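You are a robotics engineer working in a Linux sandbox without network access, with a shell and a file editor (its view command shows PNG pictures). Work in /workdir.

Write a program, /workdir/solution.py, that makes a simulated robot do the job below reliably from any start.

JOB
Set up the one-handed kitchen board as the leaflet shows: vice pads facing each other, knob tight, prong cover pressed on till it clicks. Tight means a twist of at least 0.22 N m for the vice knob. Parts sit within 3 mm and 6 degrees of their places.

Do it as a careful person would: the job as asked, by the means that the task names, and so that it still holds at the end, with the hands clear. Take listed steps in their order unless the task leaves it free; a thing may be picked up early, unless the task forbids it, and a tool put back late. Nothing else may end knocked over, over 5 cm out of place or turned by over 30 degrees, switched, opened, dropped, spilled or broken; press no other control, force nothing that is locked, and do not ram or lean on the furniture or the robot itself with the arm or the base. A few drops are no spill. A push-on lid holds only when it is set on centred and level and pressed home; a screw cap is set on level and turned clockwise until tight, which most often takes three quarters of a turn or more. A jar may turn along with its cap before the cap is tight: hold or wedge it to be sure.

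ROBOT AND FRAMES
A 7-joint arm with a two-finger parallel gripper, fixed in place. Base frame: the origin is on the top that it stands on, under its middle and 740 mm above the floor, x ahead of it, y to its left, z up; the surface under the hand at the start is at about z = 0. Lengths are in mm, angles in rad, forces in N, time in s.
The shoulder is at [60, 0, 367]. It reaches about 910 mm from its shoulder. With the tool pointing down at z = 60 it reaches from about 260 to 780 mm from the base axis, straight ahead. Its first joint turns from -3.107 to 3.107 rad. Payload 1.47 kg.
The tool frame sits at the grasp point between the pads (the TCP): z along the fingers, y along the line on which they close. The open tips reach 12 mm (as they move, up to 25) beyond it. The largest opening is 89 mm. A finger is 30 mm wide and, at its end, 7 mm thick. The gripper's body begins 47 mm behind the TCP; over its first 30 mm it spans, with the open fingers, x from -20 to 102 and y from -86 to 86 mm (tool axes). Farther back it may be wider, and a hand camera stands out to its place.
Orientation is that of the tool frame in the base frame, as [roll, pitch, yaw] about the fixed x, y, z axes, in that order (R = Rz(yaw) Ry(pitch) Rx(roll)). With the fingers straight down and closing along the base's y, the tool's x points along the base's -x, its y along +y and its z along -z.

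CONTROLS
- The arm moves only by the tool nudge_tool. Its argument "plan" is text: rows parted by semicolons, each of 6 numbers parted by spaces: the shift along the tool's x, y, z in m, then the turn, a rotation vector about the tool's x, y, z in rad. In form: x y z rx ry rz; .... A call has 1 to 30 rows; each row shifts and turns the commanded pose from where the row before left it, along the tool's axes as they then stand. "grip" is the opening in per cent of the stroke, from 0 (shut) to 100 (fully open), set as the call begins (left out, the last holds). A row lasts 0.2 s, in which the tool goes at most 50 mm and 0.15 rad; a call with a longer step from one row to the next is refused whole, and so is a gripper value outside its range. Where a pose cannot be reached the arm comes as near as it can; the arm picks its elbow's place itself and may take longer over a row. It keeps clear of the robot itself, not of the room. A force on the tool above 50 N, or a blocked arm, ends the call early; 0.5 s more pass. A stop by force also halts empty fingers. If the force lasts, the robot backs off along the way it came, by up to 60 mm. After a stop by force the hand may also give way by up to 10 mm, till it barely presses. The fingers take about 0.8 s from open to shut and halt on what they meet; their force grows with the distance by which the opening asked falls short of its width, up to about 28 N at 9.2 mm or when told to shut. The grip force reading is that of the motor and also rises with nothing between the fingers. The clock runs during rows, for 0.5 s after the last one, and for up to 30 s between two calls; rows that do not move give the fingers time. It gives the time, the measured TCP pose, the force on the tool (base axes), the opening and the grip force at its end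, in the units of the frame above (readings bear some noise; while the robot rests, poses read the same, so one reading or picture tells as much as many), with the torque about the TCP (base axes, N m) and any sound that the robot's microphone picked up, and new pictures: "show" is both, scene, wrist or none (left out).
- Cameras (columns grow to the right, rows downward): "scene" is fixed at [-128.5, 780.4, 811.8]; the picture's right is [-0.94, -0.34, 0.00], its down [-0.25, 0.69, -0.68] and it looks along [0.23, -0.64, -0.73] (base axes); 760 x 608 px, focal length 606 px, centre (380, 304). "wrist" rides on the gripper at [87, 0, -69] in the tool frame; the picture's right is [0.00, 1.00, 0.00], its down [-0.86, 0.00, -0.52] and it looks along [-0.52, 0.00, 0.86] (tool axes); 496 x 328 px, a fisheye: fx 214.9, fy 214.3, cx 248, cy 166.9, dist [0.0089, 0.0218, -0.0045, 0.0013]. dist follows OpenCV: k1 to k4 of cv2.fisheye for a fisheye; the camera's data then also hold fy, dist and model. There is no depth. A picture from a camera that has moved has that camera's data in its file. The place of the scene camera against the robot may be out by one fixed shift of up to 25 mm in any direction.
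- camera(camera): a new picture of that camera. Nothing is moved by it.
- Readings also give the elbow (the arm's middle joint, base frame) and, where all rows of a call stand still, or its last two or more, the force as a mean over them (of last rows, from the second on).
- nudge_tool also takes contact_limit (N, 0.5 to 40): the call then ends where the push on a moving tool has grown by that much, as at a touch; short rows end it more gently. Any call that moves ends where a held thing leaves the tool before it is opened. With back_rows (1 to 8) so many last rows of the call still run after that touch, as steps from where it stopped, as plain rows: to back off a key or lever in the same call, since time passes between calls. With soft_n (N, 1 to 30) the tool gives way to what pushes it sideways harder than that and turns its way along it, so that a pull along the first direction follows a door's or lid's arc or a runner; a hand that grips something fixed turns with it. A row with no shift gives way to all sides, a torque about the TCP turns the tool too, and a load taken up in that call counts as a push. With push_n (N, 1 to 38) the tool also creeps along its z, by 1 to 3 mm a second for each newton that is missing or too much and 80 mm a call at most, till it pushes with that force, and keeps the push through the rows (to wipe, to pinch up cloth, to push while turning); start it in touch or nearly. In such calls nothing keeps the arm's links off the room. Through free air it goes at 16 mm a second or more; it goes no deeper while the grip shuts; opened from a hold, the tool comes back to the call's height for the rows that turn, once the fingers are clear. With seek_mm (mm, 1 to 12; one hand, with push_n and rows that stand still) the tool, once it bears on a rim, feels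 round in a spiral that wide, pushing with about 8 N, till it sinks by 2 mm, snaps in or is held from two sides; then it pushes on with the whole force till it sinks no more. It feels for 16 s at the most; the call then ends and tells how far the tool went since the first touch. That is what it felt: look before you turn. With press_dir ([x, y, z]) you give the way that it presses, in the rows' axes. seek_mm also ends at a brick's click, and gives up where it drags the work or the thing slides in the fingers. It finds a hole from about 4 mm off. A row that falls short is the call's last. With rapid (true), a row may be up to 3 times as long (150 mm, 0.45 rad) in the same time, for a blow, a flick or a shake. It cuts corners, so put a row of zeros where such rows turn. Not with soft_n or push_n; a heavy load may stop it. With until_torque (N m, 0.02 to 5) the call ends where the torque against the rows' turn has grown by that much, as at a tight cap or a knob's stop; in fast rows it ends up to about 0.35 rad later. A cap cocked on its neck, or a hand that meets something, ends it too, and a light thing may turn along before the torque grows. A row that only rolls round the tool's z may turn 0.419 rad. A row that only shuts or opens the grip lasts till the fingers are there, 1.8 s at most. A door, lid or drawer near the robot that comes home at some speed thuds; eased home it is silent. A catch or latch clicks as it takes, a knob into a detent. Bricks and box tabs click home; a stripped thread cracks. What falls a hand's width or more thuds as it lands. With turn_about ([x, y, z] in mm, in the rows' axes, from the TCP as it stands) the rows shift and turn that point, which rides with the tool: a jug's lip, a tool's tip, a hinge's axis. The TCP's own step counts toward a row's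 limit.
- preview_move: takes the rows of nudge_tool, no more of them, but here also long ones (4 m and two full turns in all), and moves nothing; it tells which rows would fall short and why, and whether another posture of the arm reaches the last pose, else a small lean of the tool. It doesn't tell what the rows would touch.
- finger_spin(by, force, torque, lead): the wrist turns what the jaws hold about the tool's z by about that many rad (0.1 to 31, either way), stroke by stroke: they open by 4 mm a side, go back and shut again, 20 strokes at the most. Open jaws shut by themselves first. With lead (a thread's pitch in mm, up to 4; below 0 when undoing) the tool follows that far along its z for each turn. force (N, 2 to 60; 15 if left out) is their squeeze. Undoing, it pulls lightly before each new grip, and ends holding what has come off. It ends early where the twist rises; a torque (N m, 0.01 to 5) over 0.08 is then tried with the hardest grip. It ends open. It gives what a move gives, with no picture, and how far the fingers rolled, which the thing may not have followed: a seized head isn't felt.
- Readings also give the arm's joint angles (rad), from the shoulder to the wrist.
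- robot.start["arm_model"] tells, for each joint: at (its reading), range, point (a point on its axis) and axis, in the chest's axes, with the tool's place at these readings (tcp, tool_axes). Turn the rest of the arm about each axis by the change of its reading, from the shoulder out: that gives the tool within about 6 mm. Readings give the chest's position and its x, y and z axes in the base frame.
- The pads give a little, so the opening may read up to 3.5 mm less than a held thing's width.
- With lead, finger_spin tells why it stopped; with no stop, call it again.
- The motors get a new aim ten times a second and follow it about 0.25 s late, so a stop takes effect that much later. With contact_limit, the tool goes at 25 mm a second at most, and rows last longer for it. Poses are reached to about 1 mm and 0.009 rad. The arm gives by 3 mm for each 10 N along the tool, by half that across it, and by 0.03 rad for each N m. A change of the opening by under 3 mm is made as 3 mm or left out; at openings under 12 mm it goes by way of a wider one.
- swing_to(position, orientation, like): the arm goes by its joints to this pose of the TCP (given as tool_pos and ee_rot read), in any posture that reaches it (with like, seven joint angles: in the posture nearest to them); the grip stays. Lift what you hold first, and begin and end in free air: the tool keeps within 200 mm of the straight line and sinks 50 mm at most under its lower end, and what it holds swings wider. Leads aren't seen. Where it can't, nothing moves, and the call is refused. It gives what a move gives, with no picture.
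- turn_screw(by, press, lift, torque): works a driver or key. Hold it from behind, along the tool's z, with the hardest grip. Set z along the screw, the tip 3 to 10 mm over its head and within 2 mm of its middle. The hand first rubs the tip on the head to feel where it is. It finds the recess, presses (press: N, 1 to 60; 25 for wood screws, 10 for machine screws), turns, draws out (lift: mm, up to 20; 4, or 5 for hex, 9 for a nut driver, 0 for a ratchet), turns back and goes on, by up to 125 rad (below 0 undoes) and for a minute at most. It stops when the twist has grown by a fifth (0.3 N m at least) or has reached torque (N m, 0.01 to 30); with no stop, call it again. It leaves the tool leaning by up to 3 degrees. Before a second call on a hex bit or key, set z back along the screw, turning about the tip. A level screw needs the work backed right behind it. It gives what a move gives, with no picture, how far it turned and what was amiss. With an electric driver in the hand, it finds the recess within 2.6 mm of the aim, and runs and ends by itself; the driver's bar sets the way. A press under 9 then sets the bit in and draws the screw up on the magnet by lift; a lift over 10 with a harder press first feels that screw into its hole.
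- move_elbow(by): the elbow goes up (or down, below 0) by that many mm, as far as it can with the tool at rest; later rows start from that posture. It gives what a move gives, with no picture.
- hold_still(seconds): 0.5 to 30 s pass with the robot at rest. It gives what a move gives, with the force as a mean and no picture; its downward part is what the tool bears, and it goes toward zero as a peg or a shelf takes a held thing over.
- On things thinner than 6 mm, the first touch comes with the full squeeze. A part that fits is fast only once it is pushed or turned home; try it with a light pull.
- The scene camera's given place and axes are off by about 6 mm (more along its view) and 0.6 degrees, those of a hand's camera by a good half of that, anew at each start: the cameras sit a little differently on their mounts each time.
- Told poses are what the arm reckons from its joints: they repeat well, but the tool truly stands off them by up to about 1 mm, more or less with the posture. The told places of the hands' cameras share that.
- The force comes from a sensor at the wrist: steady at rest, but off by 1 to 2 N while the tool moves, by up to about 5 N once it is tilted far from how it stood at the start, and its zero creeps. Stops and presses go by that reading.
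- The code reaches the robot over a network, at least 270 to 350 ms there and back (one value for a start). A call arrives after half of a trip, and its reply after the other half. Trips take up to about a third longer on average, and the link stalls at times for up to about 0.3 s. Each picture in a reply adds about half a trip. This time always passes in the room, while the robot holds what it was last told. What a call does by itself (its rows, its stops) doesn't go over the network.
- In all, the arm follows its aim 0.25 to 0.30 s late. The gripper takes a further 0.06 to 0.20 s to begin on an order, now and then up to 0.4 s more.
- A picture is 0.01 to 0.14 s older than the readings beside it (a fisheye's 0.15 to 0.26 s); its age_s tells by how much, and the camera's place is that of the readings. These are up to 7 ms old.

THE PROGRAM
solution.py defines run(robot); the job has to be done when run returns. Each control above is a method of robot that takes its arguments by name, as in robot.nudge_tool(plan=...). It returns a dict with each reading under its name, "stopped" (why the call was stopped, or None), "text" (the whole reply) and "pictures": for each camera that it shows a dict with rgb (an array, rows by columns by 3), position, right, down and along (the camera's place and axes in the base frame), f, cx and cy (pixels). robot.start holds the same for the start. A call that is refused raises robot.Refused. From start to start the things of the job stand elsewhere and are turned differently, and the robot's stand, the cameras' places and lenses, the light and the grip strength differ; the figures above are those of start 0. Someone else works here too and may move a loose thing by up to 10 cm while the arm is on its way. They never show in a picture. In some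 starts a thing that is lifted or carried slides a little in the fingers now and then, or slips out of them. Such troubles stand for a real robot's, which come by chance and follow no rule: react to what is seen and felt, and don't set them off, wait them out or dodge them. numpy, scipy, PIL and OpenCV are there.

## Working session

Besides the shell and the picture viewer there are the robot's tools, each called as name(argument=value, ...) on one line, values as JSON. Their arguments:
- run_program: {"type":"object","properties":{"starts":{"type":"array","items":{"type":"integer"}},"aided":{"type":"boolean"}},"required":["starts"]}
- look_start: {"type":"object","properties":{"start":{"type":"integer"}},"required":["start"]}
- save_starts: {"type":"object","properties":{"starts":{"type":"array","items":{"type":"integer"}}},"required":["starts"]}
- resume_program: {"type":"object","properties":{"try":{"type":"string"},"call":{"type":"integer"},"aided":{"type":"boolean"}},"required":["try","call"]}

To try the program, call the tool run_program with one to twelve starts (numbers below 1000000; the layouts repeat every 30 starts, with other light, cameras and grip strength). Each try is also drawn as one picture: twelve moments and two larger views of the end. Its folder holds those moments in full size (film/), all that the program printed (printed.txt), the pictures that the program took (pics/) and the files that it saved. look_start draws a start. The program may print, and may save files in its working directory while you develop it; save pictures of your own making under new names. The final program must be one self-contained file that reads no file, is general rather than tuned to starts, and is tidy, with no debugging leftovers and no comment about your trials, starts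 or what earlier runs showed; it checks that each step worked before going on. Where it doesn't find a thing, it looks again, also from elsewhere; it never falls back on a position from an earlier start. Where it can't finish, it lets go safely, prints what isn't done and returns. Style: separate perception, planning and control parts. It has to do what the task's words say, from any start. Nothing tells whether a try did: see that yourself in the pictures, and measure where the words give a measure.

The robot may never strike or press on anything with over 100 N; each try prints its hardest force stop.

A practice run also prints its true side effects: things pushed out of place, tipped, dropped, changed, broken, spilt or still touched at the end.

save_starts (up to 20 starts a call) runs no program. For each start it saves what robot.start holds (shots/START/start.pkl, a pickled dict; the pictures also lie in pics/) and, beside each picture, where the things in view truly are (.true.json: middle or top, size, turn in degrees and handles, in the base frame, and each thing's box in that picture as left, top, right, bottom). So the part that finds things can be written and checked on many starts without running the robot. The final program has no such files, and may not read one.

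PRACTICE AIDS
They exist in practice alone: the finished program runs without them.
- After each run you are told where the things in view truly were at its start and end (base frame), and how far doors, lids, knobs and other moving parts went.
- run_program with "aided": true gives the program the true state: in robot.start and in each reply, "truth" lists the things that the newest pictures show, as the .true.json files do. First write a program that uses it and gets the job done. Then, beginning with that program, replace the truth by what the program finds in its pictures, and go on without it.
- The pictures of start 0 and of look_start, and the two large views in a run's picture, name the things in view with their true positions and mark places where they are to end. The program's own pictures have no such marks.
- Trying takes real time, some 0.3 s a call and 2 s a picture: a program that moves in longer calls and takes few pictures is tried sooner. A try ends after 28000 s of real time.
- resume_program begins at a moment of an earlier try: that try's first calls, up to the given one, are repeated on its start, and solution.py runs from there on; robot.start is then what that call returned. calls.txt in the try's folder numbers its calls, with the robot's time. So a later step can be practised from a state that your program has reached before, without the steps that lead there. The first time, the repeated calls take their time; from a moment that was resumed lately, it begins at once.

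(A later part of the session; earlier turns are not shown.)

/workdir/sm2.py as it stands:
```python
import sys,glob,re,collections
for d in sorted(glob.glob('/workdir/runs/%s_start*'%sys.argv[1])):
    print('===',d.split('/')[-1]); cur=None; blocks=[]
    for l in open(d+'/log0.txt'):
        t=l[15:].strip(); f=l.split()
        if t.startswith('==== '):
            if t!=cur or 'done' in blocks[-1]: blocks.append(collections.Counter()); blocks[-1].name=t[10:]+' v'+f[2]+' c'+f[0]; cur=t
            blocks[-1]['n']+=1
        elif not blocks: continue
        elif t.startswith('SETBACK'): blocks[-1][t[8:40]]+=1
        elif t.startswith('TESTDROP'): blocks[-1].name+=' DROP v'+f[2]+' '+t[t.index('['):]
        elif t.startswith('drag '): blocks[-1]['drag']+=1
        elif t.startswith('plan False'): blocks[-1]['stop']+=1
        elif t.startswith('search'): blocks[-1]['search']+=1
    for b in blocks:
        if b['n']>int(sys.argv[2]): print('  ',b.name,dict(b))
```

run_program(starts=[54,55,56,57,58,59,60,61,62,63,64,65])

```text
start 54: the program ran to its end; ended at 1151 s after 566 calls; force stops 0; side effects: none; picture: runs/038_start54/film.png
truly, at the start (base frame, mm): long bread guard middle [157.0, 559.0, 17.0], turned 171.0 degrees; short bread guard middle [319.0, 424.0, 17.0], turned 82.0 degrees; prong holder middle [399.0, 367.0, 23.0], turned -157.0 degrees; fixed vice jaw middle [78.0, 368.0, 10.0], turned 89.0 degrees; sliding vice jaw middle [448.0, -307.0, 17.0], turned 10.0 degrees; jar peg middle [329.0, -125.0, 27.0], turned 74.0 degrees; jar peg middle [51.0, -266.0, 27.0], turned 35.0 degrees; jar peg middle [406.0, -171.0, 27.0], turned -154.0 degrees; prong cover middle [521.0, 485.0, 19.0], turned 123.0 degrees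; vice knob middle [315.0, -224.0, 14.0], turned 51.0 degrees; leaflet middle [542.0, 89.0, 133.0], turned -83.0 degrees; one-handed kitchen board middle [290.0, 90.0, 26.0], turned -90.0 degrees; parts block middle [189.0, 356.0, 10.0], turned -94.0 degrees
truly, at the end (base frame, mm): long bread guard middle [196.0, 175.0, 32.0], turned -90.0 degrees; short bread guard middle [246.0, 245.0, 32.0], turned 0.0 degrees; fixed vice jaw middle [350.0, -59.0, 39.0], turned 180.0 degrees; sliding vice jaw middle [350.0, 44.0, 45.0], turned -90.0 degrees; jar peg middle [243.0, -26.0, 41.0], turned 74.0 degrees; jar peg middle [203.0, 42.0, 41.0], turned 157.0 degrees; jar peg middle [283.0, 43.0, 41.0], turned -109.0 degrees; prong cover middle [345.0, 184.0, 48.0], turned 123.0 degrees; vice knob middle [350.0, 69.0, 53.0], turned -154.0 degrees; one-handed kitchen board middle [290.0, 90.0, 26.0], turned -90.0 degrees; leaflet middle [542.0, 89.0, 133.0], turned -83.0 degrees; parts block middle [215.0, -195.0, 10.0], turned -90.0 degrees; parts block middle [189.0, 356.0, 10.0], turned -94.0 degrees
The board is set up.

start 55: the program ran to its end; ended at 1220 s after 598 calls; force stops 0; side effects: none; picture: runs/038_start55/film.png
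truly, at the start (base frame, mm): long bread guard middle [211.0, 93.0, 17.0], turned -94.0 degrees; short bread guard middle [608.0, 35.0, 17.0], turned -168.0 degrees; prong holder middle [545.0, 240.0, 23.0], turned -9.0 degrees; fixed vice jaw middle [306.0, 222.0, 10.0], turned -58.0 degrees; sliding vice jaw middle [124.0, -501.0, 17.0], turned -68.0 degrees; jar peg middle [46.0, -376.0, 27.0], turned -21.0 degrees; jar peg middle [196.0, -383.0, 27.0], turned -145.0 degrees; prong cover middle [653.0, 183.0, 19.0], turned -100.0 degrees; vice knob middle [18.0, -596.0, 14.0], turned 42.0 degrees; leaflet middle [457.0, -354.0, 133.0], turned -135.0 degrees; one-handed kitchen board middle [269.0, -141.0, 26.0], turned -135.0 degrees
truly, at the end (base frame, mm): long bread guard middle [263.0, -15.0, 32.0], turned -135.0 degrees; short bread guard middle [347.0, 0.0, 32.0], turned 135.0 degrees; fixed vice jaw middle [206.0, -288.0, 39.0], turned 135.0 degrees; sliding vice jaw middle [281.0, -214.0, 45.0], turned -134.0 degrees; jar peg middle [231.0, -169.0, 41.0], turned 23.0 degrees; jar peg middle [154.0, -190.0, 41.0], turned -130.0 degrees; jar peg middle [174.0, -113.0, 41.0], turned 16.0 degrees; prong cover middle [375.0, -113.0, 48.0], turned -55.0 degrees; vice knob middle [297.0, -198.0, 53.0], turned -5.0 degrees; one-handed kitchen board middle [269.0, -141.0, 26.0], turned -135.0 degrees; parts block middle [14.0, -290.0, 10.0], turned -135.0 degrees; leaflet middle [457.0, -354.0, 133.0], turned -135.0 degrees
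The board is set up.

start 56: the program ran to its end; ended at 2838 s after 1402 calls; force stops 0; side effects: none; picture: runs/038_start56/film.png
truly, at the start (base frame, mm): long bread guard middle [67.0, 312.0, 17.0], turned -135.0 degrees; short bread guard middle [205.0, 543.0, 17.0], turned 43.0 degrees; prong holder middle [402.0, 361.0, 23.0], turned 23.0 degrees; fixed vice jaw middle [483.0, 454.0, 10.0], turned 99.0 degrees; sliding vice jaw middle [429.0, -308.0, 17.0], turned 141.0 degrees; jar peg middle [296.0, -218.0, 27.0], turned 73.0 degrees; jar peg middle [202.0, -422.0, 27.0], turned 87.0 degrees; prong cover middle [334.0, 599.0, 19.0], turned 69.0 degrees; vice knob middle [439.0, -177.0, 14.0], turned -58.0 degrees; leaflet middle [555.0, 137.0, 133.0], turned -88.0 degrees; one-handed kitchen board middle [290.0, 90.0, 26.0], turned -90.0 degrees; parts block middle [265.0, 390.0, 10.0], turned -90.0 degrees
truly, at the end (base frame, mm): long bread guard middle [196.0, 175.0, 32.0], turned -90.0 degrees; short bread guard middle [245.0, 245.0, 32.0], turned 180.0 degrees; fixed vice jaw middle [350.0, -59.0, 39.0], turned 180.0 degrees; sliding vice jaw middle [350.0, 47.0, 45.0], turned -90.0 degrees; jar peg middle [283.0, 43.0, 41.0], turned 119.0 degrees; jar peg middle [243.0, -26.0, 41.0], turned 12.0 degrees; jar peg middle [203.0, 43.0, 41.0], turned -169.0 degrees; prong cover middle [345.0, 184.0, 48.0], turned 175.0 degrees; vice knob middle [350.0, 70.0, 53.0], turned -64.0 degrees; one-handed kitchen board middle [290.0, 90.0, 26.0], turned -90.0 degrees; leaflet middle [556.0, 137.0, 133.0], turned -88.0 degrees; parts block middle [215.0, -195.0, 10.0], turned -90.0 degrees; parts block middle [265.0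, 390.0, 10.0], turned -90.0 degrees
The board is set up.

start 57: the program ran to its end; ended at 1293 s after 650 calls; force stops 0; side effects: none; picture: runs/038_start57/film.png
truly, at the start (base frame, mm): long bread guard middle [353.0, 388.0, 17.0], turned 73.0 degrees; short bread guard middle [-37.0, 397.0, 17.0], turned -73.0 degrees; prong holder middle [212.0, 621.0, 23.0], turned 155.0 degrees; fixed vice jaw middle [405.0, 524.0, 10.0], turned -86.0 degrees; sliding vice jaw middle [383.0, -243.0, 17.0], turned -76.0 degrees; jar peg middle [331.0, -104.0, 27.0], turned -103.0 degrees; jar peg middle [479.0, -74.0, 27.0], turned 74.0 degrees; jar peg middle [273.0, -73.0, 27.0], turned 175.0 degrees; prong cover middle [315.0, 564.0, 19.0], turned 56.0 degrees; parts block middle [215.0, 440.0, 10.0], turned -90.0 degrees; one-handed kitchen board middle [240.0, 140.0, 26.0], turned -90.0 degrees; leaflet middle [507.0, 229.0, 133.0], turned -91.0 degrees
truly, at the end (base frame, mm): long bread guard middle [163.0, 231.0, 32.0], turned 86.0 degrees; short bread guard middle [216.0, 298.0, 32.0], turned 176.0 degrees; fixed vice jaw middle [301.0, -12.0, 39.0], turned 176.0 degrees; sliding vice jaw middle [307.0, 94.0, 45.0], turned -94.0 degrees; jar peg middle [240.0, 93.0, 41.0], turned -76.0 degrees; jar peg middle [160.0, 99.0, 41.0], turned 145.0 degrees; jar peg middle [196.0, 28.0, 41.0], turned -144.0 degrees; prong cover middle [312.0, 231.0, 48.0], turned -126.0 degrees; vice knob middle [309.0, 116.0, 53.0], turned 77.0 degrees; one-handed kitchen board middle [250.0, 140.0, 26.0], turned -94.0 degrees; parts block middle [165.0, -145.0, 10.0], turned -90.0 degrees; leaflet middle [507.0, 229.0, 133.0], turned -91.0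 degrees
The board is set up.

start 58: the program ran to its end; ended at 1213 s after 630 calls; force stops 0; side effects: none; picture: runs/038_start58/film.png
truly, at the start (base frame, mm): long bread guard middle [25.0, 303.0, 17.0], turned 53.0 degrees; short bread guard middle [319.0, 509.0, 17.0], turned 155.0 degrees; prong holder middle [125.0, 546.0, 23.0], turned 175.0 degrees; fixed vice jaw middle [408.0, 365.0, 10.0], turned -150.0 degrees; sliding vice jaw middle [350.0, -214.0, 17.0], turned 29.0 degrees; jar peg middle [103.0, -326.0, 27.0], turned 4.0 degrees; jar peg middle [427.0, -97.0, 27.0], turned 86.0 degrees; jar peg middle [510.0, -204.0, 27.0], turned -43.0 degrees; prong cover middle [109.0, 448.0, 19.0], turned -127.0 degrees; vice knob middle [368.0, -367.0, 14.0], turned -79.0 degrees; parts block middle [265.0, 340.0, 10.0], turned -90.0 degrees
truly, at the end (base frame, mm): long bread guard middle [210.0, 132.0, 32.0], turned 87.0 degrees; short bread guard middle [263.0, 199.0, 32.0], turned -3.0 degrees; fixed vice jaw middle [350.0, -110.0, 39.0], turned 177.0 degrees; sliding vice jaw middle [356.0, -6.0, 45.0], turned -93.0 degrees; jar peg middle [209.0, -1.0, 41.0], turned 91.0 degrees; jar peg middle [245.0, -71.0, 41.0], turned -112.0 degrees; jar peg middle [289.0, -5.0, 41.0], turned 13.0 degrees; prong cover middle [359.0, 133.0, 48.0], turned 127.0 degrees; vice knob middle [357.0, 18.0, 53.0], turned 7.0 degrees; one-handed kitchen board middle [299.0, 41.0, 26.0], turned -93.0 degrees; parts block middle [215.0, -245.0, 10.0], turned -90.0 degrees; leaflet middle [575.0, 61.0, 133.0], turned -91.0 degrees
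The board is set up.

start 59: the program ran to its end; ended at 1233 s after 635 calls; force stops 0; side effects: none; picture: runs/038_start59/film.png
truly, at the start (base frame, mm): long bread guard middle [267.0, 242.0, 17.0], turned 15.0 degrees; short bread guard middle [509.0, 258.0, 17.0], turned 112.0 degrees; prong holder middle [449.0, 221.0, 23.0], turned -153.0 degrees; fixed vice jaw middle [558.0, -113.0, 10.0], turned -111.0 degrees; sliding vice jaw middle [90.0, -554.0, 17.0], turned -155.0 degrees; jar peg middle [-177.0, -504.0, 27.0], turned -175.0 degrees; jar peg middle [42.0, -475.0, 27.0], turned 0.0 degrees; jar peg middle [-117.0, -301.0, 27.0], turned 0.0 degrees; prong cover middle [607.0, 119.0, 19.0], turned -169.0 degrees; vice knob middle [-47.0, -550.0, 14.0], turned 34.0 degrees; parts block middle [392.0, 18.0, 10.0], turned -135.0 degrees; leaflet middle [394.0, -341.0, 133.0], turned -135.0 degrees; one-handed kitchen board middle [198.0, -212.0, 26.0], turned -135.0 degrees
truly, at the end (base frame, mm): long bread guard middle [192.0, -85.0, 32.0], turned 45.0 degrees; short bread guard middle [275.0, -70.0, 32.0], turned -45.0 degrees; fixed vice jaw middle [135.0, -359.0, 39.0], turned 135.0 degrees; sliding vice jaw middle [209.0, -285.0, 45.0], turned -135.0 degrees; jar peg middle [159.0, -239.0, 41.0], turned -40.0 degrees; jar peg middle [103.0, -183.0, 41.0], turned 15.0 degrees; jar peg middle [83.0, -260.0, 41.0], turned 30.0 degrees; prong cover middle [304.0, -183.0, 48.0], turned 131.0 degrees; vice knob middle [226.0, -268.0, 53.0], turned -149.0 degrees; one-handed kitchen board middle [198.0, -211.0, 26.0], turned -135.0 degrees; parts block middle [-56.0, -361.0, 10.0], turned -135.0 degrees; leaflet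 middle [394.0, -341.0, 133.0], turned -135.0 degrees
The board is set up.

start 60: the program ran to its end; ended at 1688 s after 878 calls; force stops 0; side effects: none; picture: runs/038_start60/film.png
truly, at the start (base frame, mm): long bread guard middle [17.0, 284.0, 17.0], turned -58.0 degrees; short bread guard middle [77.0, 408.0, 17.0], turned -53.0 degrees; prong holder middle [219.0, 472.0, 23.0], turned -157.0 degrees; fixed vice jaw middle [427.0, 376.0, 10.0], turned 93.0 degrees; sliding vice jaw middle [282.0, -291.0, 17.0], turned 80.0 degrees; jar peg middle [318.0, -382.0, 27.0], turned -17.0 degrees; jar peg middle [5.0, -276.0, 27.0], turned -101.0 degrees; jar peg middle [309.0, -176.0, 27.0], turned 95.0 degrees; prong cover middle [129.0, 540.0, 19.0], turned 157.0 degrees; vice knob middle [367.0, -194.0, 14.0], turned 4.0 degrees; parts block middle [215.0, 340.0, 10.0], turned -90.0 degrees
truly, at the end (base frame, mm): long bread guard middle [198.0, 147.0, 32.0], turned -101.0 degrees; short bread guard middle [259.0, 207.0, 32.0], turned -11.0 degrees; fixed vice jaw middle [306.0, -111.0, 39.0], turned 169.0 degrees; sliding vice jaw middle [325.0, -8.0, 45.0], turned -101.0 degrees; jar peg middle [180.0, 16.0, 41.0], turned 63.0 degrees; jar peg middle [258.0, 1.0, 41.0], turned -37.0 degrees; jar peg middle [207.0, -59.0, 41.0], turned 113.0 degrees; prong cover middle [346.0, 128.0, 48.0], turned 90.0 degrees; vice knob middle [330.0, 15.0, 53.0], turned -116.0 degrees; one-handed kitchen board middle [274.0, 46.0, 26.0], turned -101.0 degrees; leaflet middle [504.0, 91.0, 133.0], turned -92.0 degrees; parts block middle [165.0, -245.0, 10.0], turned -90.0 degrees; parts block middle [215.0, 340.0, 10.0], turned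 -90.0 degrees
The board is set up.

start 61: the program ran to its end; ended at 1350 s after 681 calls; force stops 0; side effects: none; picture: runs/038_start61/film.png
truly, at the start (base frame, mm): long bread guard middle [2.0, 488.0, 17.0], turned -79.0 degrees; short bread guard middle [257.0, 543.0, 17.0], turned -52.0 degrees; prong holder middle [351.0, 471.0, 23.0], turned 172.0 degrees; fixed vice jaw middle [477.0, 369.0, 10.0], turned 132.0 degrees; sliding vice jaw middle [310.0, -172.0, 17.0], turned 71.0 degrees; jar peg middle [458.0, -199.0, 27.0], turned 94.0 degrees; jar peg middle [169.0, -318.0, 27.0], turned 44.0 degrees; jar peg middle [397.0, -269.0, 27.0], turned -155.0 degrees; prong cover middle [17.0, 371.0, 19.0], turned -110.0 degrees; vice knob middle [253.0, -368.0, 14.0], turned 30.0 degrees; leaflet middle [484.0, 77.0, 133.0], turned -87.0 degrees; one-handed kitchen board middle [240.0, 90.0, 26.0], turned -90.0 degrees
truly, at the end (base frame, mm): long bread guard middle [179.0, 190.0, 32.0], turned -97.0 degrees; short bread guard middle [236.0, 254.0, 32.0], turned 173.0 degrees; fixed vice jaw middle [303.0, -60.0, 39.0], turned 173.0 degrees; sliding vice jaw middle [315.0, 45.0, 45.0], turned -97.0 degrees; jar peg middle [248.0, 49.0, 41.0], turned 162.0 degrees; jar peg middle [200.0, -15.0, 41.0], turned 111.0 degrees; jar peg middle [169.0, 59.0, 41.0], turned -87.0 degrees; prong cover middle [328.0, 183.0, 48.0], turned 179.0 degrees; vice knob middle [319.0, 67.0, 53.0], turned -169.0 degrees; one-handed kitchen board middle [262.0, 95.0, 26.0], turned -97.0 degrees; leaflet middle [489.0, 76.0, 133.0], turned -88.0 degrees; parts block middle [165.0, -195.0, 10.0], turned -90.0 degrees; parts block middle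 [215.0, 390.0, 10.0], turned -90.0 degrees
The board is set up.

start 62: the program ran to its end; ended at 1353 s after 676 calls; force stops 0; side effects: none; picture: runs/038_start62/film.png
truly, at the start (base frame, mm): long bread guard middle [379.0, 5.0, 20.0], turned 32.0 degrees; short bread guard middle [261.0, 164.0, 17.0], turned 37.0 degrees; prong holder middle [252.0, 235.0, 23.0], turned 85.0 degrees; fixed vice jaw middle [101.0, -168.0, 10.0], turned 168.0 degrees; sliding vice jaw middle [304.0, -561.0, 17.0], turned 140.0 degrees; jar peg middle [175.0, -552.0, 11.0], turned -109.0 degrees; jar peg middle [197.0, -793.0, 27.0], turned -55.0 degrees; jar peg middle [126.0, -695.0, 27.0], turned 117.0 degrees; prong cover middle [515.0, 107.0, 19.0], turned 57.0 degrees; vice knob middle [434.0, -554.0, 14.0], turned 88.0 degrees; leaflet middle [542.0, -287.0, 133.0], turned -88.0 degrees; parts block middle [262.0, 40.0, 10.0], turned -96.0 degrees; one-handed kitchen board middle [290.0, -310.0, 26.0], turned -90.0 degrees
truly, at the end (base frame, mm): long bread guard middle [196.0, -225.0, 32.0], turned -90.0 degrees; short bread guard middle [245.0, -155.0, 32.0], turned 0.0 degrees; fixed vice jaw middle [350.0, -459.0, 39.0], turned 180.0 degrees; sliding vice jaw middle [350.0, -353.0, 45.0], turned -90.0 degrees; jar peg middle [242.0, -426.0, 41.0], turned 43.0 degrees; jar peg middle [203.0, -357.0, 41.0], turned 155.0 degrees; jar peg middle [283.0, -357.0, 41.0], turned 42.0 degrees; prong cover middle [345.0, -215.0, 48.0], turned -92.0 degrees; vice knob middle [350.0, -330.0, 53.0], turned 145.0 degrees; one-handed kitchen board middle [290.0, -310.0, 26.0], turned -90.0 degrees; parts block middle [106.0, -566.0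, 10.0], turned -108.0 degrees; leaflet middle [542.0, -287.0, 133.0], turned -88.0 degrees
The board is set up.

start 63: the program ran to its end; ended at 1280 s after 661 calls; force stops 0; side effects: none; picture: runs/038_start63/film.png
truly, at the start (base frame, mm): long bread guard middle [86.0, 563.0, 17.0], turned -45.0 degrees; short bread guard middle [38.0, 358.0, 17.0], turned -167.0 degrees; prong holder middle [223.0, 666.0, 23.0], turned -167.0 degrees; fixed vice jaw middle [435.0, 461.0, 10.0], turned 146.0 degrees; sliding vice jaw middle [459.0, -111.0, 17.0], turned -58.0 degrees; jar peg middle [369.0, -23.0, 27.0], turned 115.0 degrees; jar peg middle [144.0, -263.0, 27.0], turned -106.0 degrees; jar peg middle [320.0, -66.0, 27.0], turned 80.0 degrees; prong cover middle [293.0, 615.0, 19.0], turned -162.0 degrees; vice knob middle [276.0, -261.0, 14.0], turned -155.0 degrees; one-handed kitchen board middle [290.0, 190.0, 26.0], turned -90.0 degrees; leaflet middle [569.0, 190.0, 133.0], turned -90.0 degrees; parts block middle [265.0, 490.0, 10.0], turned -90.0 degrees
truly, at the end (base frame, mm): long bread guard middle [196.0, 275.0, 32.0], turned 90.0 degrees; short bread guard middle [245.0, 345.0, 32.0], turned 0.0 degrees; fixed vice jaw middle [350.0, 41.0, 39.0], turned 180.0 degrees; sliding vice jaw middle [350.0, 147.0, 45.0], turned -90.0 degrees; jar peg middle [283.0, 143.0, 41.0], turned 145.0 degrees; jar peg middle [203.0, 143.0, 41.0], turned -1.0 degrees; jar peg middle [243.0, 74.0, 41.0], turned 113.0 degrees; prong cover middle [345.0, 285.0, 48.0], turned -42.0 degrees; vice knob middle [350.0, 170.0, 53.0], turned 162.0 degrees; one-handed kitchen board middle [290.0, 190.0, 26.0], turned -90.0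 degrees; leaflet middle [569.0, 190.0, 133.0], turned -90.0 degrees; parts block middle [215.0, -95.0, 10.0], turned -90.0 degrees; parts block middle [265.0, 490.0, 10.0], turned -90.0 degrees
The board is set up.

start 64: the program ran to its end; ended at 1347 s after 713 calls; force stops 0; side effects: none; picture: runs/038_start64/film.png
truly, at the start (base frame, mm): long bread guard middle [222.0, 409.0, 17.0], turned 102.0 degrees; short bread guard middle [383.0, 197.0, 17.0], turned 72.0 degrees; prong holder middle [410.0, 283.0, 23.0], turned 34.0 degrees; fixed vice jaw middle [432.0, -75.0, 10.0], turned -91.0 degrees; sliding vice jaw middle [483.0, -439.0, 17.0], turned 133.0 degrees; jar peg middle [231.0, -335.0, 27.0], turned -54.0 degrees; jar peg middle [111.0, -380.0, 11.0], turned 7.0 degrees; jar peg middle [354.0, -585.0, 27.0], turned -179.0 degrees; prong cover middle [24.0, 334.0, 19.0], turned 51.0 degrees; vice knob middle [179.0, -467.0, 14.0], turned 118.0 degrees; parts block middle [265.0, 190.0, 10.0], turned -90.0 degrees
truly, at the end (base frame, mm): long bread guard middle [207.0, -19.0, 32.0], turned 87.0 degrees; short bread guard middle [259.0, 48.0, 32.0], turned -3.0 degrees; fixed vice jaw middle [350.0, -260.0, 39.0], turned 177.0 degrees; sliding vice jaw middle [355.0, -156.0, 45.0], turned -93.0 degrees; jar peg middle [288.0, -155.0, 41.0], turned -159.0 degrees; jar peg middle [245.0, -222.0, 41.0], turned 118.0 degrees; jar peg middle [208.0, -151.0, 41.0], turned 148.0 degrees; prong cover middle [356.0, -16.0, 48.0], turned 48.0 degrees; vice knob middle [356.0, -131.0, 53.0], turned -144.0 degrees; one-handed kitchen board middle [297.0, -109.0, 26.0], turned -93.0 degrees; parts block middle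 [100.0, -270.0, 10.0], turned -86.0 degrees; leaflet middle [573.0, -112.0, 133.0], turned -90.0 degrees
The board is set up.

start 65: the program ran to its end; ended at 1277 s after 624 calls; force stops 0; side effects: none; picture: runs/038_start65/film.png
truly, at the start (base frame, mm): long bread guard middle [692.0, 190.0, 17.0], turned -133.0 degrees; short bread guard middle [719.0, 310.0, 17.0], turned -168.0 degrees; prong holder middle [320.0, 282.0, 23.0], turned -80.0 degrees; fixed vice jaw middle [527.0, 346.0, 10.0], turned 144.0 degrees; sliding vice jaw middle [266.0, -251.0, 17.0], turned -145.0 degrees; jar peg middle [98.0, -255.0, 27.0], turned -98.0 degrees; jar peg middle [315.0, -336.0, 27.0], turned 60.0 degrees; jar peg middle [27.0, -216.0, 27.0], turned -56.0 degrees; prong cover middle [803.0, 184.0, 19.0], turned -86.0 degrees; vice knob middle [154.0, -281.0, 14.0], turned 101.0 degrees; leaflet middle [582.0, -176.0, 133.0], turned -132.0 degrees; one-handed kitchen board middle [410.0, 0.0, 26.0], turned -135.0 degrees; parts block middle [604.0, 230.0, 10.0], turned -135.0 degrees
truly, at the end (base frame, mm): long bread guard middle [404.0, 127.0, 32.0], turned -135.0 degrees; short bread guard middle [488.0, 142.0, 32.0], turned -45.0 degrees; fixed vice jaw middle [348.0, -148.0, 39.0], turned 135.0 degrees; sliding vice jaw middle [422.0, -72.0, 45.0], turned -135.0 degrees; jar peg middle [295.0, -49.0, 41.0], turned -37.0 degrees; jar peg middle [316.0, 28.0, 41.0], turned 120.0 degrees; jar peg middle [372.0, -28.0, 41.0], turned 34.0 degrees; prong cover middle [516.0, 29.0, 48.0], turned 20.0 degrees; vice knob middle [438.0, -56.0, 53.0], turned -6.0 degrees; one-handed kitchen board middle [410.0, 0.0, 26.0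], turned -135.0 degrees; leaflet middle [582.0, -176.0, 133.0], turned -132.0 degrees; parts block middle [156.0, -148.0, 10.0], turned -135.0 degrees; parts block middle [604.0, 230.0, 10.0], turned -135.0 degrees
The board is set up.
```

```bash
cd /workdir; python sm2.py 038 0 | grep -v "{'n': 1}\|{'n': 3}" | cut -c1-230; for d in runs/038_start*; do echo $d $(grep -c "HEARD heard: snap" $d/log0.txt) $(grep "   stroke " $d/log0.txt | grep -v "stroke on" | tail -1 | cut -c15-35) $(grep -c "no path" $d/log0.txt) $(grep "inspect sliding" $d/log0.txt | tail -1 | cut -c40-); done
```

```text
=== 038_start54
=== 038_start55
=== 038_start56
   prong holder v39 c148 {'n': 2, 'the part slipped out': 1, 'search': 1}
   prong cover v53 c214 {'n': 18, 'the part slipped out': 1, 'search': 1, 'drag': 14, 'stop': 2}
   fixed vice jaw v194 c923 {'n': 2, 'stop': 1}
   sliding vice jaw v209 c997 {'n': 2, 'the fingers did not close on the': 1}
=== 038_start57
   prong cover v45 c192 {'n': 2, 'the fingers did not close on the': 1}
=== 038_start58
   fixed vice jaw v54 c230 {'n': 2, 'the fingers did not close on the': 1}
=== 038_start59
   fixed vice jaw v51 c218 {'n': 2, 'stop': 1}
=== 038_start60
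   prong holder v40 c176 {'n': 2, 'the part slipped out': 1, 'search': 1}
   fixed vice jaw v63 c294 {'n': 4, 'stop': 2, 'the part slipped out': 1, 'search': 1, 'the part does not go in': 1}
=== 038_start61
   prong cover v46 c199 {'n': 2, 'the fingers did not close on the': 1}
=== 038_start62
   fixed vice jaw v53 c226 {'n': 3, 'drag': 1, 'stop': 1}
=== 038_start63
   fixed vice jaw v54 c229 {'n': 2, 'stop': 1}
   jar peg v86 c464 {'n': 4, 'the part slipped out': 1}
=== 038_start64
   fixed vice jaw v55 c259 {'n': 2, 'stop': 1}
=== 038_start65
   fixed vice jaw v51 c220 {'n': 2, 'stop': 1}
runs/038_start54 1 stroke 34.2 0.39 0 q0.91 a0.50 [1.987 0.402 0.212 0.001 0.006 0.007]
runs/038_start55 1 stroke 35.7 0.36 0 q0.83 a0.63 [-0.377 -0.027 0.291 0.005 -0.003 0.01 ]
runs/038_start56 1 stroke 35.9 0.37 0 q0.93 a0.48 [-0.574 0.615 -0.015 0.005 0.007 -0.006]
runs/038_start57 1 stroke 37.3 0.37 0 q0.90 a0.62 [-1.047 -0.078 0.195 0.002 -0. -0.001]
runs/038_start58 1 stroke 34.3 0.38 0 q0.88 a0.64 [ 0.032 0.15 0.344 0.001 0.004 -0.002]
runs/038_start59 1 stroke 34.5 0.37 0 q0.95 a0.58 [ 0.613 0.483 0.237 0.005 0.001 -0.004]
runs/038_start60 1 stroke 36.7 0.42 0 q0.90 a0.63 [-0.193 0.536 -0.137 0. 0.002 0.001]
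runs/038_start61 1 stroke 37.5 0.36 0 q0.90 a0.70 [-0.407 -0.05 0.101 0.004 -0.002 0.004]
runs/038_start62 1 stroke 33.0 0.35 0 q0.93 a0.59 [-0.395 0.305 0.385 0.002 -0.001 0.005]
runs/038_start63 1 stroke 34.1 0.35 0 q0.95 a0.51 [-0.041 0.523 0.295 0. -0.002 -0.002]
runs/038_start64 1 stroke 34.2 0.35 0 q0.88 a0.53 [ 1.716 0.16 0.567 0.003 0.005 -0.001]
runs/038_start65 1 stroke 32.9 0.35 0 q0.96 a0.58 [-0.723 -0.274 0.06 0.002 0. 0.004]
```

```bash
cd /workdir && for s in 54 64; do grep -A14 "step sliding" runs/038_start$s/log0.txt | grep -v " board " | cut -c16-140 | grep -v "admit\|cut:"; grep "inspect sliding\|inspect vice knob" runs/038_start$s/log0.txt | cut -c16-120; done; grep -h "inspect sliding" runs/03[78]*/log0.txt | sed 's/.*\[//' | awk '{printf "%.1f ", $1}'; echo; grep -v " board \|in hand\|stroke\|cut:\|====\|pressed\|ends" runs/038_start56/log0.txt | awk '$3>=53 && $3<=190' | cut -c12-110 | head -70
```

```text
==== step sliding vice jaw
plan True c1.7 w34 [ 460 -306   28] tilt0 [350  34  55] tilt0
   pre-grasp q0.98 a0.80 [ 0.272  0.258 -0.114 -0.     0.    -0.   ]
   gripped 34.0 27.8 [-0.041  0.246  0.537 -0.    -0.004  0.002] [-0.54  0.23  0.36]
   in hand a0.68 [ 0.431  0.267  2.878 -0.     0.058  0.001]
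   in hand a0.69 
   in hand a0.72 
   lined up [-0.109  0.328 25.789  0.001 -0.005 -0.004]
   touch [ 0.491 -1.872 -0.511 -0.01   0.002  0.002] [-0.4  0.2  1.2] False
inspect sliding vice jaw q0.91 a0.50 [1.987 0.402 0.212 0.001 0.006 0.007]
inspect vice knob q0.73 a0.62 [-0.18  -0.063 -0.514  0.013 -0.006 -0.   ]
inspect vice knob q0.65 a0.57 [-0.146 -0.02  -0.549  0.015 -0.002 -0.   ]
==== step sliding vice jaw
plan True c1.6 w34 [ 474 -430   28] tilt0 [ 355 -166   56] tilt0
   pre-grasp q0.96 a0.66 [-0.232 -0.014 -0.131 -0.    -0.     0.003]
   gripped 34.0 27.2 [-0.002  0.548 -0.795  0.    -0.007  0.002] [ 0.66  0.02 -0.69]
   in hand a0.65 [ 0.473  0.085  2.736 -0.     0.041 -0.   ]
   in hand a0.64 
   in hand a0.68 
   lined up [ 0.008  0.199 26.188 -0.003 -0.004  0.002]
   touch [-0.392 -0.901 -0.312 -0.014  0.004 -0.   ] [-0.2  0.   1.1] False
inspect sliding vice jaw q0.88 a0.53 [ 1.716  0.16   0.567  0.003  0.005 -0.001]
inspect vice knob q0.79 a0.61 [ 0.026  0.246  0.025  0.023 -0.001  0.   ]
inspect vice knob q0.74 a0.53 [-0.131  0.092 -0.568  0.001 -0.001 -0.   ]
0.1 -1.0 -0.6 -0.6 -1.8 -0.5 -0.2 0.3 -0.6 0.0 -1.4 -0.0 2.0 -0.4 -0.6 -1.0 0.0 0.6 -0.2 -0.4 -0.4 -0.0 1.7 -0.7 
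 53 inspect prong holder q0.89 a0.49 [ 0.066  0.74  -0.447 -0.01  -0.013  0.   ]
 56 admit prong cover [334.4 599.8  17.8] [-0. -0.  1.] q0.92 a0.67 p9881
 56 plan True c1.9 w48 [334 600  42] tilt0 [346 185  71] tilt0
 57    pre-grasp q1.00 a0.88 [-0.053 -0.12  -0.059 -0.    -0.     0.   ]
 57    gripped 47.3 27.5 [-0.222  0.241 -0.001 -0.002  0.001 -0.005] [-0.3   0.03  0.46]
 57 LOST prong cover 0.0 [382.8 264.7 134.1]
 57 SETBACK the part slipped out 
 57 search [383. 265.   0.] ['prong cover']
 59 admit prong cover [435.9 163.2  23.7] [ 1. -0. -0.] q0.97 a0.87 p2338
 62 admit prong cover [435.5 163.4  23.4] [ 1.  0. -0.] q0.95 a0.78 p9286
 65 inspect prong holder q0.86 a0.45 [-0.108  0.781 -0.387 -0.002 -0.008 -0.   ]
 65 drag [435.543 163.398  75.434] [ 0.  0. -1.] [ -3.133 -23.795   0.   ]
 65    dragged [  0.857 -20.798  -1.234   0.011  -0.01   -0.001] [-0.4  3.  12.1]  elbow: [200.0, 4
 68 admit prong cover [435.7 157.8  23.7] [ 1.  0. -0.] q0.93 a0.82 p8382
 71 inspect prong holder q0.93 a0.47 [ 0.002  0.75  -0.254  0.001  0.001 -0.   ]
 71 drag [435.741 157.795  75.789] [ 0.  0. -1.] [ -3.133 -23.795   0.   ]
 71    dragged [  0.059 -20.495  -1.589   0.008  -0.007  -0.001] [-0.5  3.3 12.4] ] elbow: [198.9, 
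 74 admit prong cover [426.8 151.7  23.4] [ 1.  0. -0.] q0.96 a0.87 p9463
 77 inspect prong holder q0.91 a0.47 [-0.253  0.606 -0.562 -0.013  0.012  0.   ]
 77 drag [426.777 151.719  75.473] [ 0.  0. -1.] [  3.133 -23.795   0.   ]
 77    dragged [  7.623 -21.219   0.727   0.007  -0.013   0.   ] [1.7 1.8 8.9] -0.328] elbow: [197.
 80 admit prong cover [425.  148.6  23.2] [ 1. -0.  0.] q0.95 a0.79 p8418
 83 inspect prong holder q0.91 a0.45 [-0.22   0.757 -0.32   0.004 -0.001  0.   ]
 83 drag [424.988 148.586  75.305] [-0. -0. -1.] [  3.133 -23.795   0.   ]
 83    dragged [  7.512 -20.186  -0.905   0.01   -0.009   0.006] [-0.4  3.7 12.3]  elbow: [197.9, 4
 86 admit prong cover [424.4 144.2  23.1] [ 1. -0. -0.] q0.97 a0.84 p8827
 89 inspect prong holder q0.91 a0.46 [-0.239  0.625 -0.506  0.     0.003  0.   ]
 89 drag [424.426 144.214  75.175] [-0. -0. -1.] [  3.133 -23.795   0.   ]
 89    dragged [  5.874 -20.814  -0.775   0.012  -0.004   0.008] [-0.5  3.2 12. ]  elbow: [198.1, 3
 92 admit prong cover [424.9 135.8  23.2] [ 1. -0.  0.] q0.96 a0.83 p8677
 95 inspect prong holder q0.92 a0.48 [-0.123  0.652 -0.568 -0.001  0.012 -0.   ]
 95 drag [424.92  135.759  75.312] [-0. -0. -1.] [  3.133 -23.795   0.   ]
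 95    dragged [  6.78  -21.759   0.988   0.012  -0.012   0.004] [ 1.2  1.5 10.9]  -0.48] elbow: [1
 98 admit prong cover [440.4 130.4  23.5] [1. 0. 0.] q0.93 a0.85 p8894
101 inspect prong holder q0.93 a0.47 [-0.2    0.626 -0.431 -0.008 -0.002  0.   ]
101 drag [440.424 130.444  75.536] [ 0.  0. -1.] [ -6.265 -47.589   0.   ]
101    dragged [ -5.224 -46.744   0.364   0.003  -0.004  -0.003] [-0.6 -1.1  4.9] -1.344] elbow: [1
104 admit prong cover [439.3 129.7  23.6] [ 1. -0.  0.] q0.93 a0.81 p7821
107 admit prong cover [439.3 129.8  23.6] [ 1. -0.  0.] q0.95 a0.81 p9214
114 inspect prong holder q0.82 a0.40 [-0.131  0.765 -0.492 -0.002  0.003 -0.   ]
114 drag [439.337 129.849  75.679] [ 0. -0. -1.] [ -4.699 -35.692   0.   ]
114    dragged [ -0.937 -34.949   1.621   0.01   -0.013   0.004] [ 0.2 -0.1  8.1] -0.754] elbow: [1
117 admit prong cover [436.  123.   23.5] [ 1. -0.  0.] q0.94 a0.82 p8749
120 inspect prong holder q0.87 a0.40 [-0.286  0.459 -0.38   0.013 -0.012 -0.   ]
120 drag [436.    123.019  75.584] [-0.  0. -1.] [ -3.133 -23.795   0.   ]
120    dragged [ -0.5   -19.919  -1.684   0.011  -0.005   0.002] [-1.9  3.3 11.5]  1.496] elbow: [1
123 admit prong cover [435.  114.4  23.6] [1. 0. 0.] q0.95 a0.85 p8949
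126 inspect prong holder q0.89 a0.47 [-0.181  0.594 -0.571 -0.008  0.007  0.   ]
126 drag [434.974 114.444  75.644] [ 0. -0. -1.] [ -6.265 -47.589   0.   ]
126    dragged [ -3.974 -46.744   0.756   0.002  -0.001   0.004] [-0.9 -1.1  5.7]  2.157] elbow: [1
129 admit prong cover [429.3 113.3  23.1] [ 0.28 -0.96  0.  ] q0.86 a0.90 p9171
132 admit prong cover [429.2 113.2  23.4] [ 1.  0. -0.] q0.93 a0.86 p9143
137 inspect prong holder q0.85 a0.40 [-0.211  0.695 -0.344  0.002 -0.005 -0.   ]
137 drag [429.166 113.152  75.508] [ 0. -0. -1.] [  3.133 -23.795   0.   ]
137    dragged [  4.834 -22.552   0.992   0.009  -0.005  -0.   ] [-3.4  1.9 12.3]  1.426] elbow: [1
140 admit prong cover [438.2 108.2  23.3] [ 1. -0.  0.] q0.87 a0.88 p8553
145 inspect prong holder q0.83 a0.40 [-0.188  0.722 -0.4   -0.    -0.003 -0.   ]
145 drag [438.241 108.152  75.398] [-0.  0. -1.] [ -3.133 -23.795   0.   ]
145    dragged [  0.459 -21.652   2.102   0.011  -0.011   0.003] [-1.7  2.6 12.5] -0.956] elbow: [1
148 admit prong cover [429.6  96.1  23.5] [ 1. -0.  0.] q0.92 a0.84 p9055
151 inspect prong holder q0.93 a0.42 [-0.162  0.76  -0.199 -0.003  0.002  0.   ]
151 drag [429.584  96.061  75.609] [ 0. -0. -1.] [  3.133 -23.795   0.   ]
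151    dragged [  6.416 -20.961   1.791   0.008  -0.009   0.006] [-1.5  2.5 11.4] -1.031] elbow: [1
154 admit prong cover [434.   89.3  23.5] [ 1. -0.  0.] q0.96 a0.85 p9263
161 inspect prong holder q0.90 a0.44 [-0.129  0.81  -0.499  0.002 -0.005 -0.   ]
161 drag [434.022  89.339  75.582] [ 0. -0. -1.] [ -3.916 -29.743   0.   ]
161    dragged [ -3.322 -28.439  -0.982   0.007  -0.003  -0.001] [-4.1  1.4 10.7]  1.204] elbow: [1
164 admit prong cover [433.4  81.9  23.6] [1. 0. 0.] q0.95 a0.88 p8759
169 inspect prong holder q0.91 a0.48 [-0.255  0.654 -0.405 -0.004 -0.001 -0.   ]
169 plan False c8.0 w48 [436  78  44] tilt45 [ 65 432  44] tilt47
```

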